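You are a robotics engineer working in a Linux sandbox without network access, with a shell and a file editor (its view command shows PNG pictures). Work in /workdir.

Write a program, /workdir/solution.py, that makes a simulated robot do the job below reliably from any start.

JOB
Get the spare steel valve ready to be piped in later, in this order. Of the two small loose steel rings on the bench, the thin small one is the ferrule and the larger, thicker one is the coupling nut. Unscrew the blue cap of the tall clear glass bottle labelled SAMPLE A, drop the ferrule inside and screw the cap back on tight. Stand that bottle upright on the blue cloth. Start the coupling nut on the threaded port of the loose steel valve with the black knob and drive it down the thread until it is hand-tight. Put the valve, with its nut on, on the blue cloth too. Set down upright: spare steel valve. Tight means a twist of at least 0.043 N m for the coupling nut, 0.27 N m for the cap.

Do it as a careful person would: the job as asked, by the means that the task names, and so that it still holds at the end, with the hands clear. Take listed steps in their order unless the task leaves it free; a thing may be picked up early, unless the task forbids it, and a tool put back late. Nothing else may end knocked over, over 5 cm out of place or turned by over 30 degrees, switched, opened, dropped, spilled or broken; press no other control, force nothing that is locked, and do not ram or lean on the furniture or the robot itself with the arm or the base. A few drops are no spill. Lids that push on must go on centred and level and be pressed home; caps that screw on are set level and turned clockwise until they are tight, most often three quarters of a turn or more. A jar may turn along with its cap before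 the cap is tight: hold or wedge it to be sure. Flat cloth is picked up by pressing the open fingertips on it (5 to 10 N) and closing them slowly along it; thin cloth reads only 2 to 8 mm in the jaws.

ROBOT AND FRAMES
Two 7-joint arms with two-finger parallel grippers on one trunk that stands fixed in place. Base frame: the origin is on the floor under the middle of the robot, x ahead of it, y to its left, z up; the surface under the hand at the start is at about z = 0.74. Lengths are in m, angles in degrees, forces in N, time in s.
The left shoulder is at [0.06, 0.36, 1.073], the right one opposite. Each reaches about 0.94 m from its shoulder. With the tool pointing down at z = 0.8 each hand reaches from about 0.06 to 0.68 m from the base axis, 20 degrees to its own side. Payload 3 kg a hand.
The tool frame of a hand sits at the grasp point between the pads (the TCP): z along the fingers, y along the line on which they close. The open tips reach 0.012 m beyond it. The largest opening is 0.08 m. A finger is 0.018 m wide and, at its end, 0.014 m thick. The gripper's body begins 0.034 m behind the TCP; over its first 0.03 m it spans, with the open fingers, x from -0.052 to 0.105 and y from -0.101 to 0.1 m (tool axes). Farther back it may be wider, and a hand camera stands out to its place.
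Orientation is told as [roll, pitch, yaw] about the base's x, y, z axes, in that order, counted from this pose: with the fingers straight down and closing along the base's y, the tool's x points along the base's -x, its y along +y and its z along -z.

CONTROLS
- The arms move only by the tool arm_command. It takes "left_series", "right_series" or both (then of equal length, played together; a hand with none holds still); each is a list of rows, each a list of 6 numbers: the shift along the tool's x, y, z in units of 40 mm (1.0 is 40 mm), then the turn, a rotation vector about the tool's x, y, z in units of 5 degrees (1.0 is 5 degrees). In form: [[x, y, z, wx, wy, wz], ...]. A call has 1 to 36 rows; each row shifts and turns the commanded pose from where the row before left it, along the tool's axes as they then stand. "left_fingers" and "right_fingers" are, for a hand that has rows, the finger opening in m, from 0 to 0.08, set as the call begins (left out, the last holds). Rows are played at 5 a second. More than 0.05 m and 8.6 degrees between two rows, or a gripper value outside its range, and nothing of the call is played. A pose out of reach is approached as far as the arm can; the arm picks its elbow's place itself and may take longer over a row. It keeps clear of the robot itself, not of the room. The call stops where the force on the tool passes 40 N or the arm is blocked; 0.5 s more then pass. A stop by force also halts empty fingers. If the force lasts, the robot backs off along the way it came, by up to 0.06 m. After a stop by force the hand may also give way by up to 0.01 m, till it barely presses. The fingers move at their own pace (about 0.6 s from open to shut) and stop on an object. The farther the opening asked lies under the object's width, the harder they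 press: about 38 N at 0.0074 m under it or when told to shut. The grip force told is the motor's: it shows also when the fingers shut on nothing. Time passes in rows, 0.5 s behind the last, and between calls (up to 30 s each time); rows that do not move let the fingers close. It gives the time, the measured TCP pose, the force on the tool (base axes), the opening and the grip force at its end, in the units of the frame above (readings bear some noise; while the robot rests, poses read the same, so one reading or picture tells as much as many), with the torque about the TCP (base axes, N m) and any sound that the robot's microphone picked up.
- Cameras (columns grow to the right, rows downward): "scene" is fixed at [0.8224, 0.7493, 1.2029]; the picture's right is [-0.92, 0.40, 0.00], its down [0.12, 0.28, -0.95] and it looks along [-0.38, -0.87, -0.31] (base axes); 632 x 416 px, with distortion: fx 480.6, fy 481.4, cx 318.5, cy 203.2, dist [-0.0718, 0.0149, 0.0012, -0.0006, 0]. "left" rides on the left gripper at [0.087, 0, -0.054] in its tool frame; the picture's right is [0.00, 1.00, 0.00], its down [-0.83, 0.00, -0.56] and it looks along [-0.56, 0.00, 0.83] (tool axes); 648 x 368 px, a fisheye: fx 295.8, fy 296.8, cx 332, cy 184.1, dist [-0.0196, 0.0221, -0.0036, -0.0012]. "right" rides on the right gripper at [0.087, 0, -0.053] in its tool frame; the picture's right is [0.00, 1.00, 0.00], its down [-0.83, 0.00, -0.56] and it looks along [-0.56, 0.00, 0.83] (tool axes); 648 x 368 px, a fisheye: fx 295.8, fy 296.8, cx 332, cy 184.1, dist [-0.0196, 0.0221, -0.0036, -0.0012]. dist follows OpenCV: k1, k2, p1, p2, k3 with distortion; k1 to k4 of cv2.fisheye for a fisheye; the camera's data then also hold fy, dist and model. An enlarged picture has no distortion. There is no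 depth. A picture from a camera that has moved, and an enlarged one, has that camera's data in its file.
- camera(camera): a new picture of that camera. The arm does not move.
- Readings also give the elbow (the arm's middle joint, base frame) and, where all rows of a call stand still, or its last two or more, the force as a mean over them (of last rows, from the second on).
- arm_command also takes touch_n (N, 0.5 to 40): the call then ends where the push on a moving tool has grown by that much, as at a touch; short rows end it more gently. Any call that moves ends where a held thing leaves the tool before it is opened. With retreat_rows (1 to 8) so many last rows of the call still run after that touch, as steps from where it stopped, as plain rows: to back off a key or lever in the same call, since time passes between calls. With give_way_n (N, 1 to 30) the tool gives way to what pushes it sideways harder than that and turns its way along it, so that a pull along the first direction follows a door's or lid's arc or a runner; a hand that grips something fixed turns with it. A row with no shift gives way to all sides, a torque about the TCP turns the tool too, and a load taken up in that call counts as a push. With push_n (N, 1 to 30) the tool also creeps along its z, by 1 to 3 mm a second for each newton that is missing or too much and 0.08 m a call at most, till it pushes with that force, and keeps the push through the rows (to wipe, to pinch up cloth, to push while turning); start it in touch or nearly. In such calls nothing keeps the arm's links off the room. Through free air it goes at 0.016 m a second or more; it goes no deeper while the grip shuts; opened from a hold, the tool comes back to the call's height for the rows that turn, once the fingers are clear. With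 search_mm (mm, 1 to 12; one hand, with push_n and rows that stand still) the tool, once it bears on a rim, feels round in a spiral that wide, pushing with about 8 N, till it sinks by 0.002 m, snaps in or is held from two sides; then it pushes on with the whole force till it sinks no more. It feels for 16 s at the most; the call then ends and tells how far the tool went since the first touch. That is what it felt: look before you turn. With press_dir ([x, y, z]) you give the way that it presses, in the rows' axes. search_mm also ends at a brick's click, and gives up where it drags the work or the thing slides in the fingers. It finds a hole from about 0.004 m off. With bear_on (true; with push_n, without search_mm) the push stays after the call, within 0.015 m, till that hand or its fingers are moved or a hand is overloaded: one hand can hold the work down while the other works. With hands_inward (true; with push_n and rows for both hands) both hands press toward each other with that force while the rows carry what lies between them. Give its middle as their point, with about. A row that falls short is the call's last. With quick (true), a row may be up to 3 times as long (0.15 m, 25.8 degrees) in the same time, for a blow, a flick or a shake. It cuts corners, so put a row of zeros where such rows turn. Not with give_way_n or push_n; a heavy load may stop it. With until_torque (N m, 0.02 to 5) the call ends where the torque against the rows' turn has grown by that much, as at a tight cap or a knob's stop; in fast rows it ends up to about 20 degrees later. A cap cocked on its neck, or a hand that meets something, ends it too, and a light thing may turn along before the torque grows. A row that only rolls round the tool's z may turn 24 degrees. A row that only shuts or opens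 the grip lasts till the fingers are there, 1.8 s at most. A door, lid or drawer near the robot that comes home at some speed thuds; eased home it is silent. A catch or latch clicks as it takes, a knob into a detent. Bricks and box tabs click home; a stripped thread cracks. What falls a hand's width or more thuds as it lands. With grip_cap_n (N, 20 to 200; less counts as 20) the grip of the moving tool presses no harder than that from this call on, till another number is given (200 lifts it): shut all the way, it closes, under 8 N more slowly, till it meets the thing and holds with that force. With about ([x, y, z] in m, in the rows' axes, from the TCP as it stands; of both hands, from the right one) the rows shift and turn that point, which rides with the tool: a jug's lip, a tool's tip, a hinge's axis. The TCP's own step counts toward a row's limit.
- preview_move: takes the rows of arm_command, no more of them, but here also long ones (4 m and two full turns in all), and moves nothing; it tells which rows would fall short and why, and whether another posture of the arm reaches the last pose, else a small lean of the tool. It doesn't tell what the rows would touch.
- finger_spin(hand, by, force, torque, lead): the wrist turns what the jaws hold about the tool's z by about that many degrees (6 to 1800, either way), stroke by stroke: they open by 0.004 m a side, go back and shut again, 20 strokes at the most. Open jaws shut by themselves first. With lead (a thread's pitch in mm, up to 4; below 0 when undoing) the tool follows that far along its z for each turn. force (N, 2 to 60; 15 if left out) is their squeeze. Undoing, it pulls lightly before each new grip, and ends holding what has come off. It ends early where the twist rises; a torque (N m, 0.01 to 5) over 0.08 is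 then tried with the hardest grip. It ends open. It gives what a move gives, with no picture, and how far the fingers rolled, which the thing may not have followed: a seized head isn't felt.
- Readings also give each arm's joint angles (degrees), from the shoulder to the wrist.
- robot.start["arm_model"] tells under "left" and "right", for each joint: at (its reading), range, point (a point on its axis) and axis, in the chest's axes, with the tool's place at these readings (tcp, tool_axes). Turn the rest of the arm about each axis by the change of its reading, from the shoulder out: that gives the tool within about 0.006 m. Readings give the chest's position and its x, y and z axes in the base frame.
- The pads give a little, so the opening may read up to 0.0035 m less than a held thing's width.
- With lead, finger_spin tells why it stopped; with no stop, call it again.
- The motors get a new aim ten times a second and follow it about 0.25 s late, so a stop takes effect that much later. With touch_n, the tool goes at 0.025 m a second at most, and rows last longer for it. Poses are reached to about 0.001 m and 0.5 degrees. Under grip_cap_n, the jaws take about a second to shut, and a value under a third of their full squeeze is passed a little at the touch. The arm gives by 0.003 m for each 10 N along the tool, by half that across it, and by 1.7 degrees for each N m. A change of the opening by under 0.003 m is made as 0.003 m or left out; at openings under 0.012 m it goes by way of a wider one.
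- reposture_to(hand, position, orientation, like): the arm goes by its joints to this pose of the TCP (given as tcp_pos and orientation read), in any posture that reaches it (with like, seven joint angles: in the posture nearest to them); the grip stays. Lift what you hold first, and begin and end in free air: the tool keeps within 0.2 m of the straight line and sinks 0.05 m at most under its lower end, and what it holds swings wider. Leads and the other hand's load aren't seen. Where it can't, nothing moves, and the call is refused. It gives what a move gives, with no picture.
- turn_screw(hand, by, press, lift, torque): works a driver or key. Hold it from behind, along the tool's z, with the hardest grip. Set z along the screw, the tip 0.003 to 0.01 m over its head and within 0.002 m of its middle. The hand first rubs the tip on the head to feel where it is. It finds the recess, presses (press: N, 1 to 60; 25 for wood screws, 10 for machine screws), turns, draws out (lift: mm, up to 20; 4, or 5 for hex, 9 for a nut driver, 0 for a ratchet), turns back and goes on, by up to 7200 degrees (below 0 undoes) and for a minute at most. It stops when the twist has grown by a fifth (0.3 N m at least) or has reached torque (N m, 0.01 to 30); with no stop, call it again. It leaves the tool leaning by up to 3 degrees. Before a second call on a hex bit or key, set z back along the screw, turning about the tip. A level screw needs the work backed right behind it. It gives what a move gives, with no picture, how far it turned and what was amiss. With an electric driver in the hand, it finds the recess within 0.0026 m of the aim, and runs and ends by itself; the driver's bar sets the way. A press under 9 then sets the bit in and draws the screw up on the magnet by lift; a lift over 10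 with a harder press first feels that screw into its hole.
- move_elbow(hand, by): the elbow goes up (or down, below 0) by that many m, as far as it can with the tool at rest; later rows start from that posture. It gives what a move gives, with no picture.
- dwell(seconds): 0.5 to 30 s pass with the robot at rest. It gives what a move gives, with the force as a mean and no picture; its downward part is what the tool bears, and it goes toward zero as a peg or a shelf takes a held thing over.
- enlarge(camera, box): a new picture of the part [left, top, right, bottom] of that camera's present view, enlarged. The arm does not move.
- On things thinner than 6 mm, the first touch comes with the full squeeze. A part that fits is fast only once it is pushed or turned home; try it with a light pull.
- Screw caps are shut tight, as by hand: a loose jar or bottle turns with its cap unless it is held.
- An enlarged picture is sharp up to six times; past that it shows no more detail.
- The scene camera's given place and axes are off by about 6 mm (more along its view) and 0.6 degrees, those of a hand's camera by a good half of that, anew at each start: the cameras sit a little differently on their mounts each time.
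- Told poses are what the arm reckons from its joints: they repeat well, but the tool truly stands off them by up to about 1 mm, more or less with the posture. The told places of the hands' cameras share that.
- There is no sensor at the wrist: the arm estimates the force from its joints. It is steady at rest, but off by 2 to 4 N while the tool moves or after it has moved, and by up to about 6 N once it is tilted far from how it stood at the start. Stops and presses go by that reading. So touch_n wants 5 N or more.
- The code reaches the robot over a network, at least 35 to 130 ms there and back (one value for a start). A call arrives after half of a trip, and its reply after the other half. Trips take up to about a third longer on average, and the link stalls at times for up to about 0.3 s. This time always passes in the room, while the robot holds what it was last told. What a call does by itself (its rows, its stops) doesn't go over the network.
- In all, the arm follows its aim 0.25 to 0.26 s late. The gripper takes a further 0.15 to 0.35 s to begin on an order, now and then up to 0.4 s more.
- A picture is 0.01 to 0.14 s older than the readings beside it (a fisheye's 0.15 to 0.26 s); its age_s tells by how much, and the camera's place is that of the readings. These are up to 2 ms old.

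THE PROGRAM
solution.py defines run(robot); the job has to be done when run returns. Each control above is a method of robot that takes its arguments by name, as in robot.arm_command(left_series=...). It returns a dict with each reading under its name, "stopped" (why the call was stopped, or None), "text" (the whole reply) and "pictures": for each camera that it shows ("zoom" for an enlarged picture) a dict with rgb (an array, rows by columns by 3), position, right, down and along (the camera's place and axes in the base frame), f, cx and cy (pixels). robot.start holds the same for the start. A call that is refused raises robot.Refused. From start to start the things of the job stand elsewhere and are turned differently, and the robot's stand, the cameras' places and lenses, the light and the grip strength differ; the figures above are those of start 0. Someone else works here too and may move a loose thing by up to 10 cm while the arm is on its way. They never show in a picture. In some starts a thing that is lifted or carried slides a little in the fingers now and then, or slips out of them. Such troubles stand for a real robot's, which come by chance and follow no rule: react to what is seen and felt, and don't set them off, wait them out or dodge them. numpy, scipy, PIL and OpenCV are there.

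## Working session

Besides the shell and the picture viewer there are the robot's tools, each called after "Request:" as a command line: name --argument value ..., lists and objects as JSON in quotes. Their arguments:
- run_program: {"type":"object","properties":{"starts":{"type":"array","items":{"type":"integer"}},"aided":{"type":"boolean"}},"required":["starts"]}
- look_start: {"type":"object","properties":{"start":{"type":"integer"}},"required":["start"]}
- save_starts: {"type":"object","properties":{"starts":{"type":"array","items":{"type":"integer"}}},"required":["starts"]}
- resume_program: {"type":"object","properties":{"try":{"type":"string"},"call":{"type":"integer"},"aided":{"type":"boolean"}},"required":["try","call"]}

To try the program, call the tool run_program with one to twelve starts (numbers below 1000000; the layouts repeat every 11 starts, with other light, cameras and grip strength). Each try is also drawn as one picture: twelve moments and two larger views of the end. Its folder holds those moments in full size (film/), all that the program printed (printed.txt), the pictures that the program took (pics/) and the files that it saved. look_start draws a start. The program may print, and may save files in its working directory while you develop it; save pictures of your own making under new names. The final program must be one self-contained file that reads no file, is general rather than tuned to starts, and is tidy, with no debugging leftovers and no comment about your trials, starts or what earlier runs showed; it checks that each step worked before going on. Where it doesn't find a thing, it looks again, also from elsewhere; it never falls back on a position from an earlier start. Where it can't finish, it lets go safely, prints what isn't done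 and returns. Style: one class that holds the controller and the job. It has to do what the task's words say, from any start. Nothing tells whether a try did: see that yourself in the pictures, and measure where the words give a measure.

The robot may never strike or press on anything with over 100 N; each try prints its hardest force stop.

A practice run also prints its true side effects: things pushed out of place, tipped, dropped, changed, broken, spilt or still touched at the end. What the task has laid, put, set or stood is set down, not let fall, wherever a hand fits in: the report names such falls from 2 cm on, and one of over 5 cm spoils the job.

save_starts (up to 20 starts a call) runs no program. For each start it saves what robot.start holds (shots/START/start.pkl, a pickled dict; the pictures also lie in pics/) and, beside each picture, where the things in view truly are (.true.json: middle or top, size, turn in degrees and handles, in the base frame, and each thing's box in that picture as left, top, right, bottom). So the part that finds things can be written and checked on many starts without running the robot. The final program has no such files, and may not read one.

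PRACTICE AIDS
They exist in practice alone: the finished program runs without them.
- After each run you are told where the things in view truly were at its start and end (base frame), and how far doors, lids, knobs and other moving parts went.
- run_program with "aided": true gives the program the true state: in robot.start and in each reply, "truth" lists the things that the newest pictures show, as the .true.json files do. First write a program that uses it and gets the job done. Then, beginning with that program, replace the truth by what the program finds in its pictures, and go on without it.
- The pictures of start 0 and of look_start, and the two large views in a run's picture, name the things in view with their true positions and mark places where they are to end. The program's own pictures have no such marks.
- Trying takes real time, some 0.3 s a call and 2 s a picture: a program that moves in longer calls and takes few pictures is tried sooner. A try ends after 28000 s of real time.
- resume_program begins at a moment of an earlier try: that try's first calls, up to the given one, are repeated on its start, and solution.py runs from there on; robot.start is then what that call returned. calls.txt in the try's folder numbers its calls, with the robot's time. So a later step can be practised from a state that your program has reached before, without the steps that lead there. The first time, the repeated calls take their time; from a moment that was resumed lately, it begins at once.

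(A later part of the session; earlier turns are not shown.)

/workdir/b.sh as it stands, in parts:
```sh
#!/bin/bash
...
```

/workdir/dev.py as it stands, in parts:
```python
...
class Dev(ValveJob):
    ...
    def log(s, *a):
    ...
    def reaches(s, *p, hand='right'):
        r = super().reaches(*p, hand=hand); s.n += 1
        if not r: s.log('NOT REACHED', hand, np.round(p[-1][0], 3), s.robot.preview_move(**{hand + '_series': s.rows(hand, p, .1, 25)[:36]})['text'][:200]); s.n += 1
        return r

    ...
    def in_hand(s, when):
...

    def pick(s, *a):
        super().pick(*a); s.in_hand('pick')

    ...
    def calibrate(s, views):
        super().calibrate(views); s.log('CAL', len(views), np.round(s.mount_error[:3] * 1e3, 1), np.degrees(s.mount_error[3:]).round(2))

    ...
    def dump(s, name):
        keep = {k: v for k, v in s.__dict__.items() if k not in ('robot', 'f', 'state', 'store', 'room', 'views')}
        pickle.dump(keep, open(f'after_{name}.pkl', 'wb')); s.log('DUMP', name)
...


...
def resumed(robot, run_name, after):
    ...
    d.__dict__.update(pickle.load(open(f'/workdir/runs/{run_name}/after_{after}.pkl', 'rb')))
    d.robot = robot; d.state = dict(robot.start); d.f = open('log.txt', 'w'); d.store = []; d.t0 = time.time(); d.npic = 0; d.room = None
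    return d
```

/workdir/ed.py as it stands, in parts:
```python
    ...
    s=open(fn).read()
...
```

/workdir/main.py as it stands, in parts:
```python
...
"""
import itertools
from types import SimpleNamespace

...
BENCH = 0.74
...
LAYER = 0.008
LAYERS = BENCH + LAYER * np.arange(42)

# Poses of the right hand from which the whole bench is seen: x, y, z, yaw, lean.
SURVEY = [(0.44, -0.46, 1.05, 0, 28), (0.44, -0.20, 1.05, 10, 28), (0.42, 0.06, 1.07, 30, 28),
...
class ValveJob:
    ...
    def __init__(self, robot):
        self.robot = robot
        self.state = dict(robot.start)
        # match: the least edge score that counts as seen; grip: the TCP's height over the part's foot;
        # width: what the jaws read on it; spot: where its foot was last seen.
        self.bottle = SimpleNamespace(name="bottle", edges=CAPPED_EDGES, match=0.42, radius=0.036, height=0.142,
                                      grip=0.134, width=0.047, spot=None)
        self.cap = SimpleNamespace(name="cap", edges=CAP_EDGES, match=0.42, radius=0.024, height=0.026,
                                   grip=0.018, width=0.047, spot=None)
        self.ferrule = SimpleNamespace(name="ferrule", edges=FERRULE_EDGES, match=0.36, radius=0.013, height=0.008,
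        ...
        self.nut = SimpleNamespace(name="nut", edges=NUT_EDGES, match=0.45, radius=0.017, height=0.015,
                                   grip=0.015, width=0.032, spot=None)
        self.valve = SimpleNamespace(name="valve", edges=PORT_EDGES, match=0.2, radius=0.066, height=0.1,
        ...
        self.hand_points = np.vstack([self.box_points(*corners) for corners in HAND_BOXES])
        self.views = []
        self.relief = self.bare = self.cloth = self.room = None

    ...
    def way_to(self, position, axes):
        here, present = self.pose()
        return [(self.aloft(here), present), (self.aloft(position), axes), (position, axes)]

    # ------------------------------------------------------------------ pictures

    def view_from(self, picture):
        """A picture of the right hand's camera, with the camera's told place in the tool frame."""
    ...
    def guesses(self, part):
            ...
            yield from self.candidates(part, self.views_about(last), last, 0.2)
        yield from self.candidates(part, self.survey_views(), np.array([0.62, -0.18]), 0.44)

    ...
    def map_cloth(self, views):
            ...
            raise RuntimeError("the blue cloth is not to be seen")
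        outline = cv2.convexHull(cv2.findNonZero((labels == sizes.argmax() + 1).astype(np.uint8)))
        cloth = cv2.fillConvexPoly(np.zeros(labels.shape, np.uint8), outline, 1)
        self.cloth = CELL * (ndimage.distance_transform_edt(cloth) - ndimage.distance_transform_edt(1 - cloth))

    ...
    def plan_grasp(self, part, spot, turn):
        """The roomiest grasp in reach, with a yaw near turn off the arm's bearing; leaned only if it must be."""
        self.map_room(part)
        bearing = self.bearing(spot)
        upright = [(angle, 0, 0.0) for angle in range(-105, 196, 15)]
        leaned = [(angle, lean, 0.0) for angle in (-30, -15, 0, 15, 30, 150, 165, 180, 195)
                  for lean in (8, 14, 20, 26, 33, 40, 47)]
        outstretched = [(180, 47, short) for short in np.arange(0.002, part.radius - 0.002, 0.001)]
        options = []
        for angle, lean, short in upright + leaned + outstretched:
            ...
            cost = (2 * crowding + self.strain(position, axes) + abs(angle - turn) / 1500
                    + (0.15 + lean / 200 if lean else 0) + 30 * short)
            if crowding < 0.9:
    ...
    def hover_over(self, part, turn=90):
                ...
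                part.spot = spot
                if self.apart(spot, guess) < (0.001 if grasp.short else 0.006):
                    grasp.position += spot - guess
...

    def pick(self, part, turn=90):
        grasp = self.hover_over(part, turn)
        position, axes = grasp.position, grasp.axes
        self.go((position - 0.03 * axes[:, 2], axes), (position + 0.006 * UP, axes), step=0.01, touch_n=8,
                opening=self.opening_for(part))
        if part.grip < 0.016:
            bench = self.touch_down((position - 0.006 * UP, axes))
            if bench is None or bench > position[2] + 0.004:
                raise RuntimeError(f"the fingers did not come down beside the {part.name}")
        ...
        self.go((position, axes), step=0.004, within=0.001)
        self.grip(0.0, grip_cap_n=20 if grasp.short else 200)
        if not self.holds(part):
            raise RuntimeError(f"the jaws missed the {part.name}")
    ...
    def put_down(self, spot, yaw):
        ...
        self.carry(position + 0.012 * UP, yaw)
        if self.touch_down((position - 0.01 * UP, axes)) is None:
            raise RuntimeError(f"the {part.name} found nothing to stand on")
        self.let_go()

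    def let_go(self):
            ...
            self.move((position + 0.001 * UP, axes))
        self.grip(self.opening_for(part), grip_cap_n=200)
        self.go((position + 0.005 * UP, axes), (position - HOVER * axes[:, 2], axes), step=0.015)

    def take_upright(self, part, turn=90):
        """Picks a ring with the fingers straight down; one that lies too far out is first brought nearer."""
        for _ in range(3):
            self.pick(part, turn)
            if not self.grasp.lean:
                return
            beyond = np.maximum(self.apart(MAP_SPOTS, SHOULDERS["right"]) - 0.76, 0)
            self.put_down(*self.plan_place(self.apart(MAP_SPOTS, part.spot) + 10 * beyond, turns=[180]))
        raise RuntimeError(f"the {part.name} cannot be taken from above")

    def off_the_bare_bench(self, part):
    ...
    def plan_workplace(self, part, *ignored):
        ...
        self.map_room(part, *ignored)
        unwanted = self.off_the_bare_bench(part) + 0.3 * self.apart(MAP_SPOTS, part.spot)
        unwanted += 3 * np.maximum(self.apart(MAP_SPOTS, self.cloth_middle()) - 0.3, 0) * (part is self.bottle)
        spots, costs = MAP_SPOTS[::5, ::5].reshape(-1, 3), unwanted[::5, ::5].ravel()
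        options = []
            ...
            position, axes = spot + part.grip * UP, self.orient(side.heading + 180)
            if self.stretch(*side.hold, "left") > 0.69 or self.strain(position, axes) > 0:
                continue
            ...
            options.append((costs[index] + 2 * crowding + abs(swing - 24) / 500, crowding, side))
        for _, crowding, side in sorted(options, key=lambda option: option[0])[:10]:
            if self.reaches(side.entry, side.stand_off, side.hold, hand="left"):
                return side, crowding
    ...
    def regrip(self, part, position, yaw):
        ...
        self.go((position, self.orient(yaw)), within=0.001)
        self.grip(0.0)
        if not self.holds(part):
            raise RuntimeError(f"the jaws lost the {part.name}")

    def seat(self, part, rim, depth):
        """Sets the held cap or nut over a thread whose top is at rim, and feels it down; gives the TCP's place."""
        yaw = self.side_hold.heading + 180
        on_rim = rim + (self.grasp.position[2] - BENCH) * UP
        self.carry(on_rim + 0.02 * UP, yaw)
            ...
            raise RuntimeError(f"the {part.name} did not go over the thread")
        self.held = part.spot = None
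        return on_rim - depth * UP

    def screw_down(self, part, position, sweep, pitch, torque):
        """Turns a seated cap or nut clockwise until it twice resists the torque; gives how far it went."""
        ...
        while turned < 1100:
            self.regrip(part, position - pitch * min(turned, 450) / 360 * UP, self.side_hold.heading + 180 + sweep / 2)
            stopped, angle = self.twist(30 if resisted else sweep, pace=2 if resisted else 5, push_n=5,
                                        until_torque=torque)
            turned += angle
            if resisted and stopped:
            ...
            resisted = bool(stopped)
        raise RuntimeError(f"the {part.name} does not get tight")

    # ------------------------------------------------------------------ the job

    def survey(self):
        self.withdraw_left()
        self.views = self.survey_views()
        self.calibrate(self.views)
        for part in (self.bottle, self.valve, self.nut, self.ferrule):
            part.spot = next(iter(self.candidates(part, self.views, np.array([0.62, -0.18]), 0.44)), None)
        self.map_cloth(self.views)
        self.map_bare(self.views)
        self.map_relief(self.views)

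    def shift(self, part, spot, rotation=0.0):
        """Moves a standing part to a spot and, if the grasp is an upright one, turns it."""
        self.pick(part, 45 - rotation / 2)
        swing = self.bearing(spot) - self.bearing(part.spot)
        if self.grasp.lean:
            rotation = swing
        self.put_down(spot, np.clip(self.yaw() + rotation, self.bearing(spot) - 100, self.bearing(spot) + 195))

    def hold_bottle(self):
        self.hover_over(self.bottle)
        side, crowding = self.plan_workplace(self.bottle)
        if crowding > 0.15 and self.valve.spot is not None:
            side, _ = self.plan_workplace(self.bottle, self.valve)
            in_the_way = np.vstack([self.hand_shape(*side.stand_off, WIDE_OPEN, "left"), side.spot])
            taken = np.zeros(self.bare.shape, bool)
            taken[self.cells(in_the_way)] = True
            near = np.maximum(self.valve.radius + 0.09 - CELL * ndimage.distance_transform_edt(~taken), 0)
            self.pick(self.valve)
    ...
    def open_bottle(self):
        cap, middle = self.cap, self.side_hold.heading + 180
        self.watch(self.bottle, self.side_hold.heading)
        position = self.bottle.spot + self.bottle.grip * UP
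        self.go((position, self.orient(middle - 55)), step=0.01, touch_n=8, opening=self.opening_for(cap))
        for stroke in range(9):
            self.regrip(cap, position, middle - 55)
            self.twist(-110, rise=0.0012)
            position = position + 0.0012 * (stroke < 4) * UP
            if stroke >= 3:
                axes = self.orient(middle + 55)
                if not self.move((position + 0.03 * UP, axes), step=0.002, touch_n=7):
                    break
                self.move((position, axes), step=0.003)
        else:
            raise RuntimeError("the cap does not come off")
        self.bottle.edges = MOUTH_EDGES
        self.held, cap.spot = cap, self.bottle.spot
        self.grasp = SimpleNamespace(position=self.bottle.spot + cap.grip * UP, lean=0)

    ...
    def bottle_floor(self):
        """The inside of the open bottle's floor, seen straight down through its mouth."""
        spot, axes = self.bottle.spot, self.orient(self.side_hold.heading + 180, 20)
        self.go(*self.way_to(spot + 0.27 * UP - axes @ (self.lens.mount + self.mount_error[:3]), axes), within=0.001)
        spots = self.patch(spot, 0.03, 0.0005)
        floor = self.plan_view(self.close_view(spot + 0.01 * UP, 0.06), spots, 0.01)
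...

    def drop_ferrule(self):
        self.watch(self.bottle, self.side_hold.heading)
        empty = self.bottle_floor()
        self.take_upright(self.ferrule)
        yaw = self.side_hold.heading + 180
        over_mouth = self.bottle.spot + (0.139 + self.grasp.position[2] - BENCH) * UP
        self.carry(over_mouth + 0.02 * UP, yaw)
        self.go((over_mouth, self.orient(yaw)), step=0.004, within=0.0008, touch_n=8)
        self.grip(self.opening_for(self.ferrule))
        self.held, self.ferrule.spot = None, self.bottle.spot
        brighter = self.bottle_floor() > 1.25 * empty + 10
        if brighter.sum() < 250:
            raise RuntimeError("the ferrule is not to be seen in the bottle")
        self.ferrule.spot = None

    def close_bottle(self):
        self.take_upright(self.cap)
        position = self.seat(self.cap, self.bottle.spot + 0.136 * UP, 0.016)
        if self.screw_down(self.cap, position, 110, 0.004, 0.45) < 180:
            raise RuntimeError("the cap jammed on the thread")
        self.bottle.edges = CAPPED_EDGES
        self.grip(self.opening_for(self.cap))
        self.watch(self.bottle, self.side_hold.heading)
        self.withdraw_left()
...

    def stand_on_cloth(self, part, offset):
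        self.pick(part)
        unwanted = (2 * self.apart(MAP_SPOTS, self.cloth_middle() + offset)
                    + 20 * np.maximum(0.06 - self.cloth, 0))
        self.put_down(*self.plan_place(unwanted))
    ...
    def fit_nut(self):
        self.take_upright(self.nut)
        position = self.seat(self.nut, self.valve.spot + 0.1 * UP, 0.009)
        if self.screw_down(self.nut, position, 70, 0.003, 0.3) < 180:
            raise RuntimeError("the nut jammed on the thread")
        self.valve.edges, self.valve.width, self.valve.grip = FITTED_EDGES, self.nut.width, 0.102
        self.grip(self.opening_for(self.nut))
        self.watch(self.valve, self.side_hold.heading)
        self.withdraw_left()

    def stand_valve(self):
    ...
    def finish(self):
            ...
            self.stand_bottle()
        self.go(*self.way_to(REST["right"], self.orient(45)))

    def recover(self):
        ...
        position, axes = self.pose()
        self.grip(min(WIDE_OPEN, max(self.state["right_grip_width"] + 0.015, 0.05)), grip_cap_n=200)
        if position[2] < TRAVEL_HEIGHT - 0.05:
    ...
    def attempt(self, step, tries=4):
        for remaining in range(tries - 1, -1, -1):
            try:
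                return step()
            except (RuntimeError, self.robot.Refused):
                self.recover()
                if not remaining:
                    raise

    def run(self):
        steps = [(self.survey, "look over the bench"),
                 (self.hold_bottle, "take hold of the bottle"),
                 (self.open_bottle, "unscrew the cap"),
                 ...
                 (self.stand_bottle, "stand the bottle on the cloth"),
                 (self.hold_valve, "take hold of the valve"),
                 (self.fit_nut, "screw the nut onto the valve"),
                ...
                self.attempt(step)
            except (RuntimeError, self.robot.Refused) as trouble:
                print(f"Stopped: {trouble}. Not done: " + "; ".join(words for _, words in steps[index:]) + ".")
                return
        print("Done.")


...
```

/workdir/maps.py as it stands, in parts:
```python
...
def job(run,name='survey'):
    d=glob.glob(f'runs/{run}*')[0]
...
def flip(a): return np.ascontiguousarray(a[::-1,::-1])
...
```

View /workdir/v/s.png

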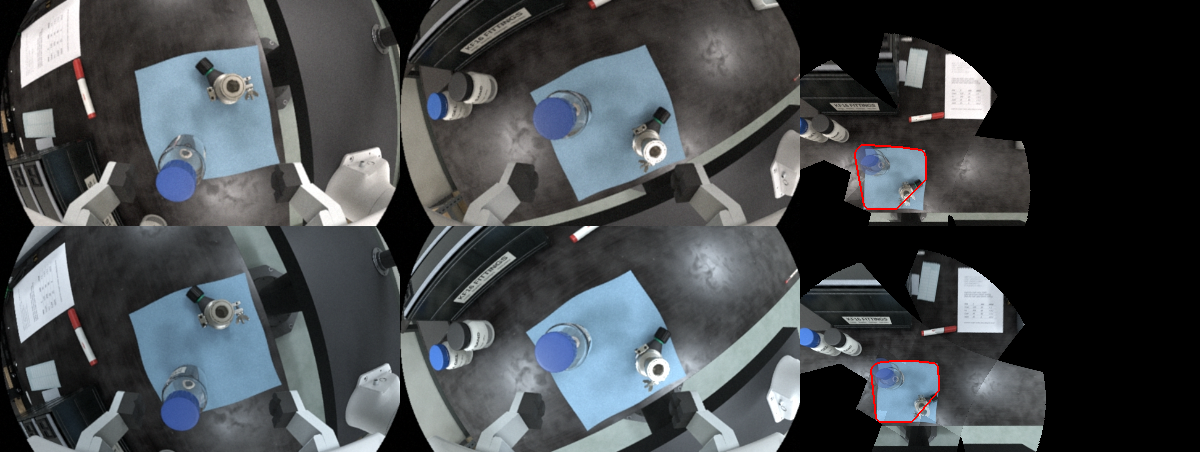

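```bash
cd /workdir && cp main.py old/main_cw3.py && cat > e1.py <<'E'
from ed import edit
edit([
("import itertools\n", "import contextlib\nimport itertools\n"),
("""        outline = cv2.convexHull(cv2.findNonZero((labels == sizes.argmax() + 1).astype(np.uint8)))
        cloth = cv2.fillConvexPoly(np.zeros(labels.shape, np.uint8), outline, 1)
""", """        outline = cv2.minAreaRect(cv2.findNonZero((labels == sizes.argmax() + 1).astype(np.uint8)))
        cloth = cv2.fillConvexPoly(np.zeros(labels.shape, np.uint8), np.int32(cv2.boxPoints(outline).round()), 1)
"""),
("""        self.views = []
        self.relief""", """        self.sheet_drawn = 0.0
        self.relief"""),
("""        self.views = self.survey_views()
        self.calibrate(self.views)
""", """        views = self.survey_views()
        self.calibrate(views)
"""),
("self.candidates(part, self.views, np.array([0.62, -0.18]), 0.44)), None)", "self.candidates(part, views, *WHOLE_BENCH)), None)"),
("self.candidates(part, self.survey_views(), np.array([0.62, -0.18]), 0.44)", "self.candidates(part, self.survey_views(), *WHOLE_BENCH)"),
("""        self.map_cloth(self.views)
        self.map_bare(self.views)
        self.map_relief(self.views)
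""", """        self.map_cloth(views)
        self.map_bare(views)
        self.map_relief(views)
"""),
("""LAYERS = BENCH + LAYER * np.arange(42)
""", """LAYERS = BENCH + LAYER * np.arange(42)
WHOLE_BENCH = (np.array([0.62, -0.18]), 0.44)
"""),
# grasps
("""        \"\"\"The roomiest grasp in reach, with a yaw near turn off the arm's bearing; leaned only if it must be.\"\"\"
""", """        \"\"\"The roomiest grasp in reach, with a yaw near turn off the arm's bearing; leaned only if it must be.

        For a part beyond the arm's reach it is the nearest pose, which tells by how much it falls short.
        \"\"\"
"""),
("""        outstretched = [(180, 47, short) for short in np.arange(0.002, part.radius - 0.002, 0.001)]
""", """        outstretched = [(angle, 47, short) for angle in (165, 180) for short in np.arange(0.003, 0.04, 0.003)]
"""),
("""                    + (0.15 + lean / 200 if lean else 0) + 30 * short)""", """                    + (0.15 + lean / 200 if lean else 0) + (1 + 30 * short if short else 0))"""),
("if self.apart(spot, guess) < (0.001 if grasp.short else 0.006):", "if self.apart(spot, guess) < 0.006:"),
("""    def pick(self, part, turn=90):
        grasp = self.hover_over(part, turn)
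        position, axes = grasp.position, grasp.axes
""", """    def pick(self, part, turn=90):
        self.take(part, self.hover_over(part, turn))

    def take(self, part, grasp):
        if grasp.short:
            raise RuntimeError(f"the {part.name} is out of reach")
        position, axes = grasp.position, grasp.axes
"""),
("        self.grip(0.0, grip_cap_n=20 if grasp.short else 200)\n", "        self.grip(0.0)\n"),
("        self.grip(self.opening_for(part), grip_cap_n=200)\n", "        self.grip(self.opening_for(part))\n"),
("""    def take_upright(self, part, turn=90):
        \"\"\"Picks a ring with the fingers straight down; one that lies too far out is first brought nearer.\"\"\"
        for _ in range(3):
            self.pick(part, turn)
            if not self.grasp.lean:
                return
            beyond = np.maximum(self.apart(MAP_SPOTS, SHOULDERS["right"]) - 0.76, 0)
            self.put_down(*self.plan_place(self.apart(MAP_SPOTS, part.spot) + 10 * beyond, turns=[180]))
        raise RuntimeError(f"the {part.name} cannot be taken from above")
""", """    def draw_sheet(self, part, distance):
        \"\"\"Slides the sheet on which a part lies a little toward the robot, under the fingertips.\"\"\"
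        self.map_room()
        bearing = self.bearing(part.spot)
        pull = -distance * self.toward(bearing)
        options = []
        for back, turn in itertools.product(np.arange(0.11, 0.2, 0.02), range(-90, 181, 30)):
            line = part.spot - np.linspace(0.02, back + 0.03, 20)[:, None] * self.toward(bearing)
            position, axes = part.spot - back * self.toward(bearing) + 0.014 * UP, self.orient(bearing + turn)
            if self.bare[self.cells(line)].max() == 0:
                crowding = max(self.crowding(self.hand_shape(position + shift, axes, 0.04)) for shift in (0, pull))
                options.append((crowding + self.strain(position, axes) + back / 10, back, turn))
        if not options or min(options)[0] > 0.4 or self.sheet_drawn + distance > 0.045:
            raise RuntimeError(f"the {part.name} is out of reach")
        _, back, turn = min(options)
        spot, axes = part.spot - back * self.toward(bearing), self.orient(bearing + turn)
        self.go(*self.way_to(spot + HOVER * UP, axes), opening=0.04)
        self.go((spot + 0.021 * UP, axes), step=0.01, touch_n=8)
        self.touch_down((spot + 0.005 * UP, axes))
        self.play("right", [[0.0] * 6] * 3, push_n=6)
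        self.move((self.pose()[0] + pull, axes), step=0.003, push_n=6)
        self.sheet_drawn += distance
        part.spot = part.spot + pull
        self.go((self.pose()[0] + HOVER * UP, axes), step=0.01)

    def bring_near(self, part):
        \"\"\"Moves a ring that lies far out to where the fingers can take it straight down; gives that grasp.\"\"\"
        for _ in range(4):
            grasp = self.hover_over(part)
            if not grasp.lean:
                return grasp
            if grasp.short:
                self.draw_sheet(part, min(grasp.short + 0.015, 0.04))
            else:
                self.take(part, grasp)
                beyond = np.maximum(self.apart(MAP_SPOTS, SHOULDERS["right"]) - 0.75, 0)
                self.put_down(*self.plan_place(self.apart(MAP_SPOTS, part.spot) + 10 * beyond,
                                               turns=(150, 165, 180)))
        raise RuntimeError(f"the {part.name} cannot be taken from above")
"""),
# workplace
("""        unwanted = self.off_the_bare_bench(part) + 0.3 * self.apart(MAP_SPOTS, part.spot)
        unwanted += 3 * np.maximum(self.apart(MAP_SPOTS, self.cloth_middle()) - 0.3, 0) * (part is self.bottle)
""", """        from_cloth = self.apart(MAP_SPOTS, self.cloth_middle())
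        unwanted = self.off_the_bare_bench(part) + 0.3 * self.apart(MAP_SPOTS, part.spot) + 0.6 * from_cloth
        unwanted += 3 * np.maximum(from_cloth - 0.3, 0) * (part is self.bottle)
"""),
("""            if self.stretch(*side.hold, "left") > 0.69 or self.strain(position, axes) > 0:""",
 """            if not 0.4 < self.stretch(*side.hold, "left") < 0.69 or self.strain(position, axes) > 0:"""),
("""        for _, crowding, side in sorted(options, key=lambda option: option[0])[:10]:
            if self.reaches(side.entry""", """        self.rest_right()
        for _, crowding, side in sorted(options, key=lambda option: option[0])[:30]:
            if self.reaches(side.entry"""),
("""        return [(self.aloft(here), present), (self.aloft(position), axes), (position, axes)]
""", """        return [(self.aloft(here), present), (self.aloft(position), axes), (position, axes)]

    def rest_right(self):
        self.go(*self.way_to(REST["right"], self.orient(90)))
"""),
("""        self.go(*self.way_to(REST["right"], self.orient(45)))
""", ""),
# threads
("""        self.held = part.spot = None
        return on_rim - depth * UP
""", """        return on_rim - depth * UP
"""),
("""        raise RuntimeError(f"the {part.name} does not get tight")
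""", """        raise RuntimeError(f"the {part.name} does not get tight")

    def unscrew(self, part, position, strokes):
        \"\"\"Turns a cap or nut anticlockwise, from that many strokes on pulling lightly, until it comes off.\"\"\"
        middle, rise = self.side_hold.heading + 180, part.pitch * part.sweep / 360
        for stroke in range(1, 13):
            self.regrip(part, position, middle - part.sweep / 2)
            self.twist(-part.sweep, rise=rise)
            position = position + rise * (stroke <= strokes) * UP
            if stroke >= strokes:
                axes = self.orient(middle + part.sweep / 2)
                if not self.move((position + 0.03 * UP, axes), step=0.002, touch_n=7) and self.holds(part):
                    self.held = part
                    return
                self.grip(part.width + 0.013)
                self.move((position, axes), step=0.003, touch_n=8)
        raise RuntimeError(f"the {part.name} does not come off")

    def fasten(self, part, rim):
        \"\"\"Takes the cap or the nut and screws it down tight; one that binds on the thread is taken off again.\"\"\"
        self.take(part, self.bring_near(part))
        position = self.seat(part, rim)
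        self.held = part.spot = None
        try:
            if self.screw_down(part, position) < 240:
                raise RuntimeError(f"the {part.name} jammed on the thread")
        except RuntimeError:
            self.unscrew(part, position, 1)
            raise
        self.grip(self.opening_for(part))
"""),
("    def seat(self, part, rim, depth):", "    def seat(self, part, rim):"),
("        yaw = self.side_hold.heading + 180\n        on_rim =", "        yaw, depth = self.side_hold.heading + 180, part.sink\n        on_rim ="),
("""    def screw_down(self, part, position, sweep, pitch, torque):""", """    def screw_down(self, part, position):"""),
("""            self.regrip(part, position - pitch * min(turned, 450) / 360 * UP, self.side_hold.heading + 180 + sweep / 2)
            stopped, angle = self.twist(30 if resisted else sweep, pace=2 if resisted else 5, push_n=5,
                                        until_torque=torque)
""", """            self.regrip(part, position - part.pitch * min(turned, 450) / 360 * UP,
                        self.side_hold.heading + 180 + part.sweep / 2)
            stopped, angle = self.twist(30 if resisted else part.sweep, pace=2 if resisted else 5, push_n=5,
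                                        until_torque=part.torque)
"""),
("""        # width: what the jaws read on it; spot: where its foot was last seen.
""", """        # width: what the jaws read on it; spot: where its foot was last seen; sink: how far it slips over its
        # thread before it is turned; sweep: the angle of one stroke; torque: the twist that counts as tight.
"""),
("grip=0.018, width=0.047, spot=None)", "grip=0.018, width=0.047, spot=None, sink=0.016, pitch=0.004, sweep=110, torque=0.45)"),
("grip=0.015, width=0.032, spot=None)", "grip=0.015, width=0.032, spot=None, sink=0.009, pitch=0.003, sweep=70, torque=0.3)"),
("""        for stroke in range(9):
            self.regrip(cap, position, middle - 55)
            self.twist(-110, rise=0.0012)
            position = position + 0.0012 * (stroke < 4) * UP
            if stroke >= 3:
                axes = self.orient(middle + 55)
                if not self.move((position + 0.03 * UP, axes), step=0.002, touch_n=7):
                    break
                self.move((position, axes), step=0.003)
        else:
            raise RuntimeError("the cap does not come off")
        self.bottle.edges = MOUTH_EDGES
        self.held, cap.spot = cap, self.bottle.spot
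""", """        self.unscrew(cap, position, 4)
        self.bottle.edges, cap.spot = MOUTH_EDGES, self.bottle.spot
"""),
("""        spot, axes = self.bottle.spot, self.orient(self.side_hold.heading + 180, 20)
        self.go(*self.way_to(spot + 0.27 * UP - axes @ (self.lens.mount + self.mount_error[:3]), axes), within=0.001)
""", """        spot = self.bottle.spot
        for turn in (180, 225, 135, 90):
            axes = self.orient(self.side_hold.heading + turn, 20)
            way = self.way_to(spot + 0.29 * UP - axes @ (self.lens.mount + self.mount_error[:3]), axes)
            if self.reaches(*way):
                break
        self.go(*way, within=0.001)
"""),
("        self.take_upright(self.ferrule)\n", "        self.take(self.ferrule, self.bring_near(self.ferrule))\n"),
("""        self.take_upright(self.cap)
        position = self.seat(self.cap, self.bottle.spot + 0.136 * UP, 0.016)
        if self.screw_down(self.cap, position, 110, 0.004, 0.45) < 180:
            raise RuntimeError("the cap jammed on the thread")
        self.bottle.edges = CAPPED_EDGES
        self.grip(self.opening_for(self.cap))
""", """        if self.bottle.edges is MOUTH_EDGES:
            self.fasten(self.cap, self.bottle.spot + 0.136 * UP)
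            self.bottle.edges = CAPPED_EDGES
"""),
("""        self.take_upright(self.nut)
        position = self.seat(self.nut, self.valve.spot + 0.1 * UP, 0.009)
        if self.screw_down(self.nut, position, 70, 0.003, 0.3) < 180:
            raise RuntimeError("the nut jammed on the thread")
        self.valve.edges, self.valve.width, self.valve.grip = FITTED_EDGES, self.nut.width, 0.102
        self.grip(self.opening_for(self.nut))
""", """        if self.valve.edges is PORT_EDGES:
            self.fasten(self.nut, self.valve.spot + 0.1 * UP)
            self.valve.edges, self.valve.width, self.valve.grip = FITTED_EDGES, self.nut.width, 0.102
"""),
("""        self.watch(self.bottle, self.side_hold.heading)
        self.withdraw_left()
""", """        self.watch(self.bottle, self.side_hold.heading)
"""),
("""        self.watch(self.valve, self.side_hold.heading)
        self.withdraw_left()
""", """        self.watch(self.valve, self.side_hold.heading)
"""),
("""    def stand_on_cloth(self, part, offset):
        self.pick(part)
""", """    def stand_on_cloth(self, part, offset):
        self.withdraw_left()
        self.pick(part)
"""),
("""    def hold_bottle(self):
        self.hover_over(self.bottle)
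""", """    def fetch_ferrule(self):
        self.bring_near(self.ferrule)

    def fetch_nut(self):
        self.bring_near(self.nut)

    def hold_bottle(self):
        self.hover_over(self.bottle)
"""),
("""                 (self.hold_bottle, "take hold of the bottle"),""", """                 (self.fetch_ferrule, "get the ferrule within reach"),
                 (self.hold_bottle, "take hold of the bottle"),"""),
("""                 (self.hold_valve, "take hold of the valve"),""", """                 (self.fetch_nut, "get the nut within reach"),
                 (self.hold_valve, "take hold of the valve"),"""),
("0.015, 0.05)), grip_cap_n=200)", "0.015, 0.05)))"),
("""        for remaining in range(tries - 1, -1, -1):
            try:
                return step()
            except (RuntimeError, self.robot.Refused):
                self.recover()
                if not remaining:
                    raise
""", """        for tried in range(1, tries + 1):
            try:
                if tried > 1:
                    self.recover()
                return step()
            except self.troubles:
                if tried == tries:
                    raise

    def stand_down(self):
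        \"\"\"Leaves both hands empty and clear of the bench.\"\"\"
        for step in (self.recover, self.recover, self.rest_right, self.withdraw_left):
            with contextlib.suppress(*self.troubles):
                step()
"""),
("""            except (RuntimeError, self.robot.Refused) as trouble:
                print(f"Stopped: {trouble}. Not done: " + "; ".join(words for _, words in steps[index:]) + ".")
                return
        print("Done.")
""", """            except self.troubles as trouble:
                print(f"Stopped: {trouble}. Not done: " + "; ".join(words for _, words in steps[index:]) + ".")
                break
        else:
            print("Done.")
        self.stand_down()
"""),
("""        self.state = dict(robot.start)
""", """        self.state = dict(robot.start)
        self.troubles = (RuntimeError, robot.Refused)
"""),
])
E
python e1.py && python - <<'E'
from ed import edit
edit([
("    def pick(s, *a):\n        super().pick(*a); s.in_hand('pick')", "    def take(s, *a):\n        super().take(*a); s.in_hand('pick')"),
("super().calibrate(views); s.log(", "s.views = views; super().calibrate(views); s.log("),
("if k not in ('robot',", "if k not in ('robot', 'troubles',"),
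("d.robot = robot; d.state", "d.robot = robot; d.troubles = (RuntimeError, robot.Refused); d.state"),
("'fall short'","'fall short'") if False else ("['text'][:200]); s.n += 1","['text'][-150:]); s.n += 1"),
],'/workdir/dev.py')
edit([("j=ValveJob(SimpleNamespace(start=start(0)))","j=ValveJob(SimpleNamespace(start=start(0),Refused=KeyError))")],'/workdir/maps.py')
E
grep -n "def recover" -A32 main.py; awk 'length>120' main.py
```

```text
1016:    def recover(self):
1017-        """Brings the hands into a state from which the step can begin anew."""
1018-        if self.held and not self.holds(self.held):
1019-            self.held.spot, self.held = np.array([*self.pose()[0][:2], BENCH]), None
1020-        if self.held:
1021-            position, axes = self.pose()
1022-            self.move((position + 0.012 * UP, axes), step=0.004)
1023-            self.put_down(np.array([*self.grasp.position[:2], BENCH]), self.yaw())
1024-        position, axes = self.pose()
1025-        self.grip(min(WIDE_OPEN, max(self.state["right_grip_width"] + 0.015, 0.05)))
1026-        if position[2] < TRAVEL_HEIGHT - 0.05:
1027-            self.move((position - 0.05 * axes[:, 2], axes), step=0.015)
1028-        if self.side_hold and not self.steadied:
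1029-            self.withdraw_left()
1030-
1031-    def attempt(self, step, tries=4):
1032-        for tried in range(1, tries + 1):
1033-            try:
1034-                if tried > 1:
1035-                    self.recover()
1036-                return step()
1037-            except self.troubles:
1038-                if tried == tries:
1039-                    raise
1040-
1041-    def stand_down(self):
1042-        """Leaves both hands empty and clear of the bench."""
1043-        for step in (self.recover, self.recover, self.rest_right, self.withdraw_left):
1044-            with contextlib.suppress(*self.troubles):
1045-                step()
1046-
1047-    def run(self):
1048-        steps = [(self.survey, "look over the bench"),
```

```bash
cd /workdir && cat > e2.py <<'E'
from ed import edit
edit([
("""        if self.held and not self.holds(self.held):
            self.held.spot, self.held = np.array([*self.pose()[0][:2], BENCH]), None
        if self.held:
            position, axes = self.pose()
            self.move((position + 0.012 * UP, axes), step=0.004)
            self.put_down(np.array([*self.grasp.position[:2], BENCH]), self.yaw())
        position, axes = self.pose()
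""", """        self.call("dwell", seconds=1.0)
        position, axes = self.pose()
        if self.held and not self.holds(self.held):
            self.held.spot, self.held = np.array([*position[:2], BENCH]), None
        if self.held:
            self.move((position + 0.012 * UP, axes), step=0.004)
            self.put_down(*self.plan_place(self.off_the_bare_bench(self.held) + self.apart(MAP_SPOTS, position)))
        position, axes = self.pose()
"""),
("""    def drop_ferrule(self):
        self.watch(self.bottle, self.side_hold.heading)
        empty = self.bottle_floor()
        self.take(self.ferrule, self.bring_near(self.ferrule))
        yaw = self.side_hold.heading + 180
        over_mouth = self.bottle.spot + (0.139 + self.grasp.position[2] - BENCH) * UP
        self.carry(over_mouth + 0.02 * UP, yaw)
        self.go((over_mouth, self.orient(yaw)), step=0.004, within=0.0008, touch_n=8)
        self.grip(self.opening_for(self.ferrule))
        self.held, self.ferrule.spot = None, self.bottle.spot
        brighter = self.bottle_floor() > 1.25 * empty + 10
        if brighter.sum() < 250:
            raise RuntimeError("the ferrule is not to be seen in the bottle")
        self.ferrule.spot = None
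""", """    def ferrule_inside(self):
        \"\"\"Whether something bright has come to lie in the bottle since the first look into it.\"\"\"
        floor = self.bottle_floor()
        if self.empty_floor is None:
            self.empty_floor = floor
        return (floor > 1.25 * self.empty_floor + 10).sum() > 400

    def drop_ferrule(self):
        self.watch(self.bottle, self.side_hold.heading)
        if not self.ferrule_inside():
            self.take(self.ferrule, self.bring_near(self.ferrule))
            yaw = self.side_hold.heading + 180
            over_mouth = self.bottle.spot + (0.139 + self.grasp.position[2] - BENCH) * UP
            self.carry(over_mouth + 0.02 * UP, yaw)
            self.go((over_mouth, self.orient(yaw)), step=0.004, within=0.0008, touch_n=8)
            self.grip(self.opening_for(self.ferrule))
            self.held, self.ferrule.spot = None, self.bottle.spot
            if not self.ferrule_inside():
                raise RuntimeError("the ferrule is not to be seen in the bottle")
        self.ferrule.spot = None
"""),
("""        self.sheet_drawn = 0.0
""", """        self.sheet_drawn = 0.0  # how far the sheet under a ring has been slid
        self.empty_floor = None
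"""),
("""        if self.touch_down((position - 0.01 * UP, axes)) is None:
            raise RuntimeError(f"the {part.name} found nothing to stand on")
        self.let_go()
""", """        for _ in range(2):
            height = self.touch_down((position - 0.01 * UP, axes))
            if height is None:
                raise RuntimeError(f"the {part.name} found nothing to stand on")
            if height < position[2] + 0.007:
                break
        self.let_go()
"""),
])
E
python e2.py && ./b.sh && cat > sm.sh <<'E'
#!/bin/bash
# sm.sh RUN [pattern] : summary of each start's log
for d in /workdir/runs/$1_start*; do echo "== $(basename $d)"; grep -v "^\[[0-9]* #[0-9]*\]    " $d/log.txt | grep -E "${2:-WORK|FLOOR|TURNED|TROUBLE|END|Error}" | sed 's/, /,/g' | cut -c1-${3:-130}; done
E
chmod +x sm.sh
```

```text
(no output)
```

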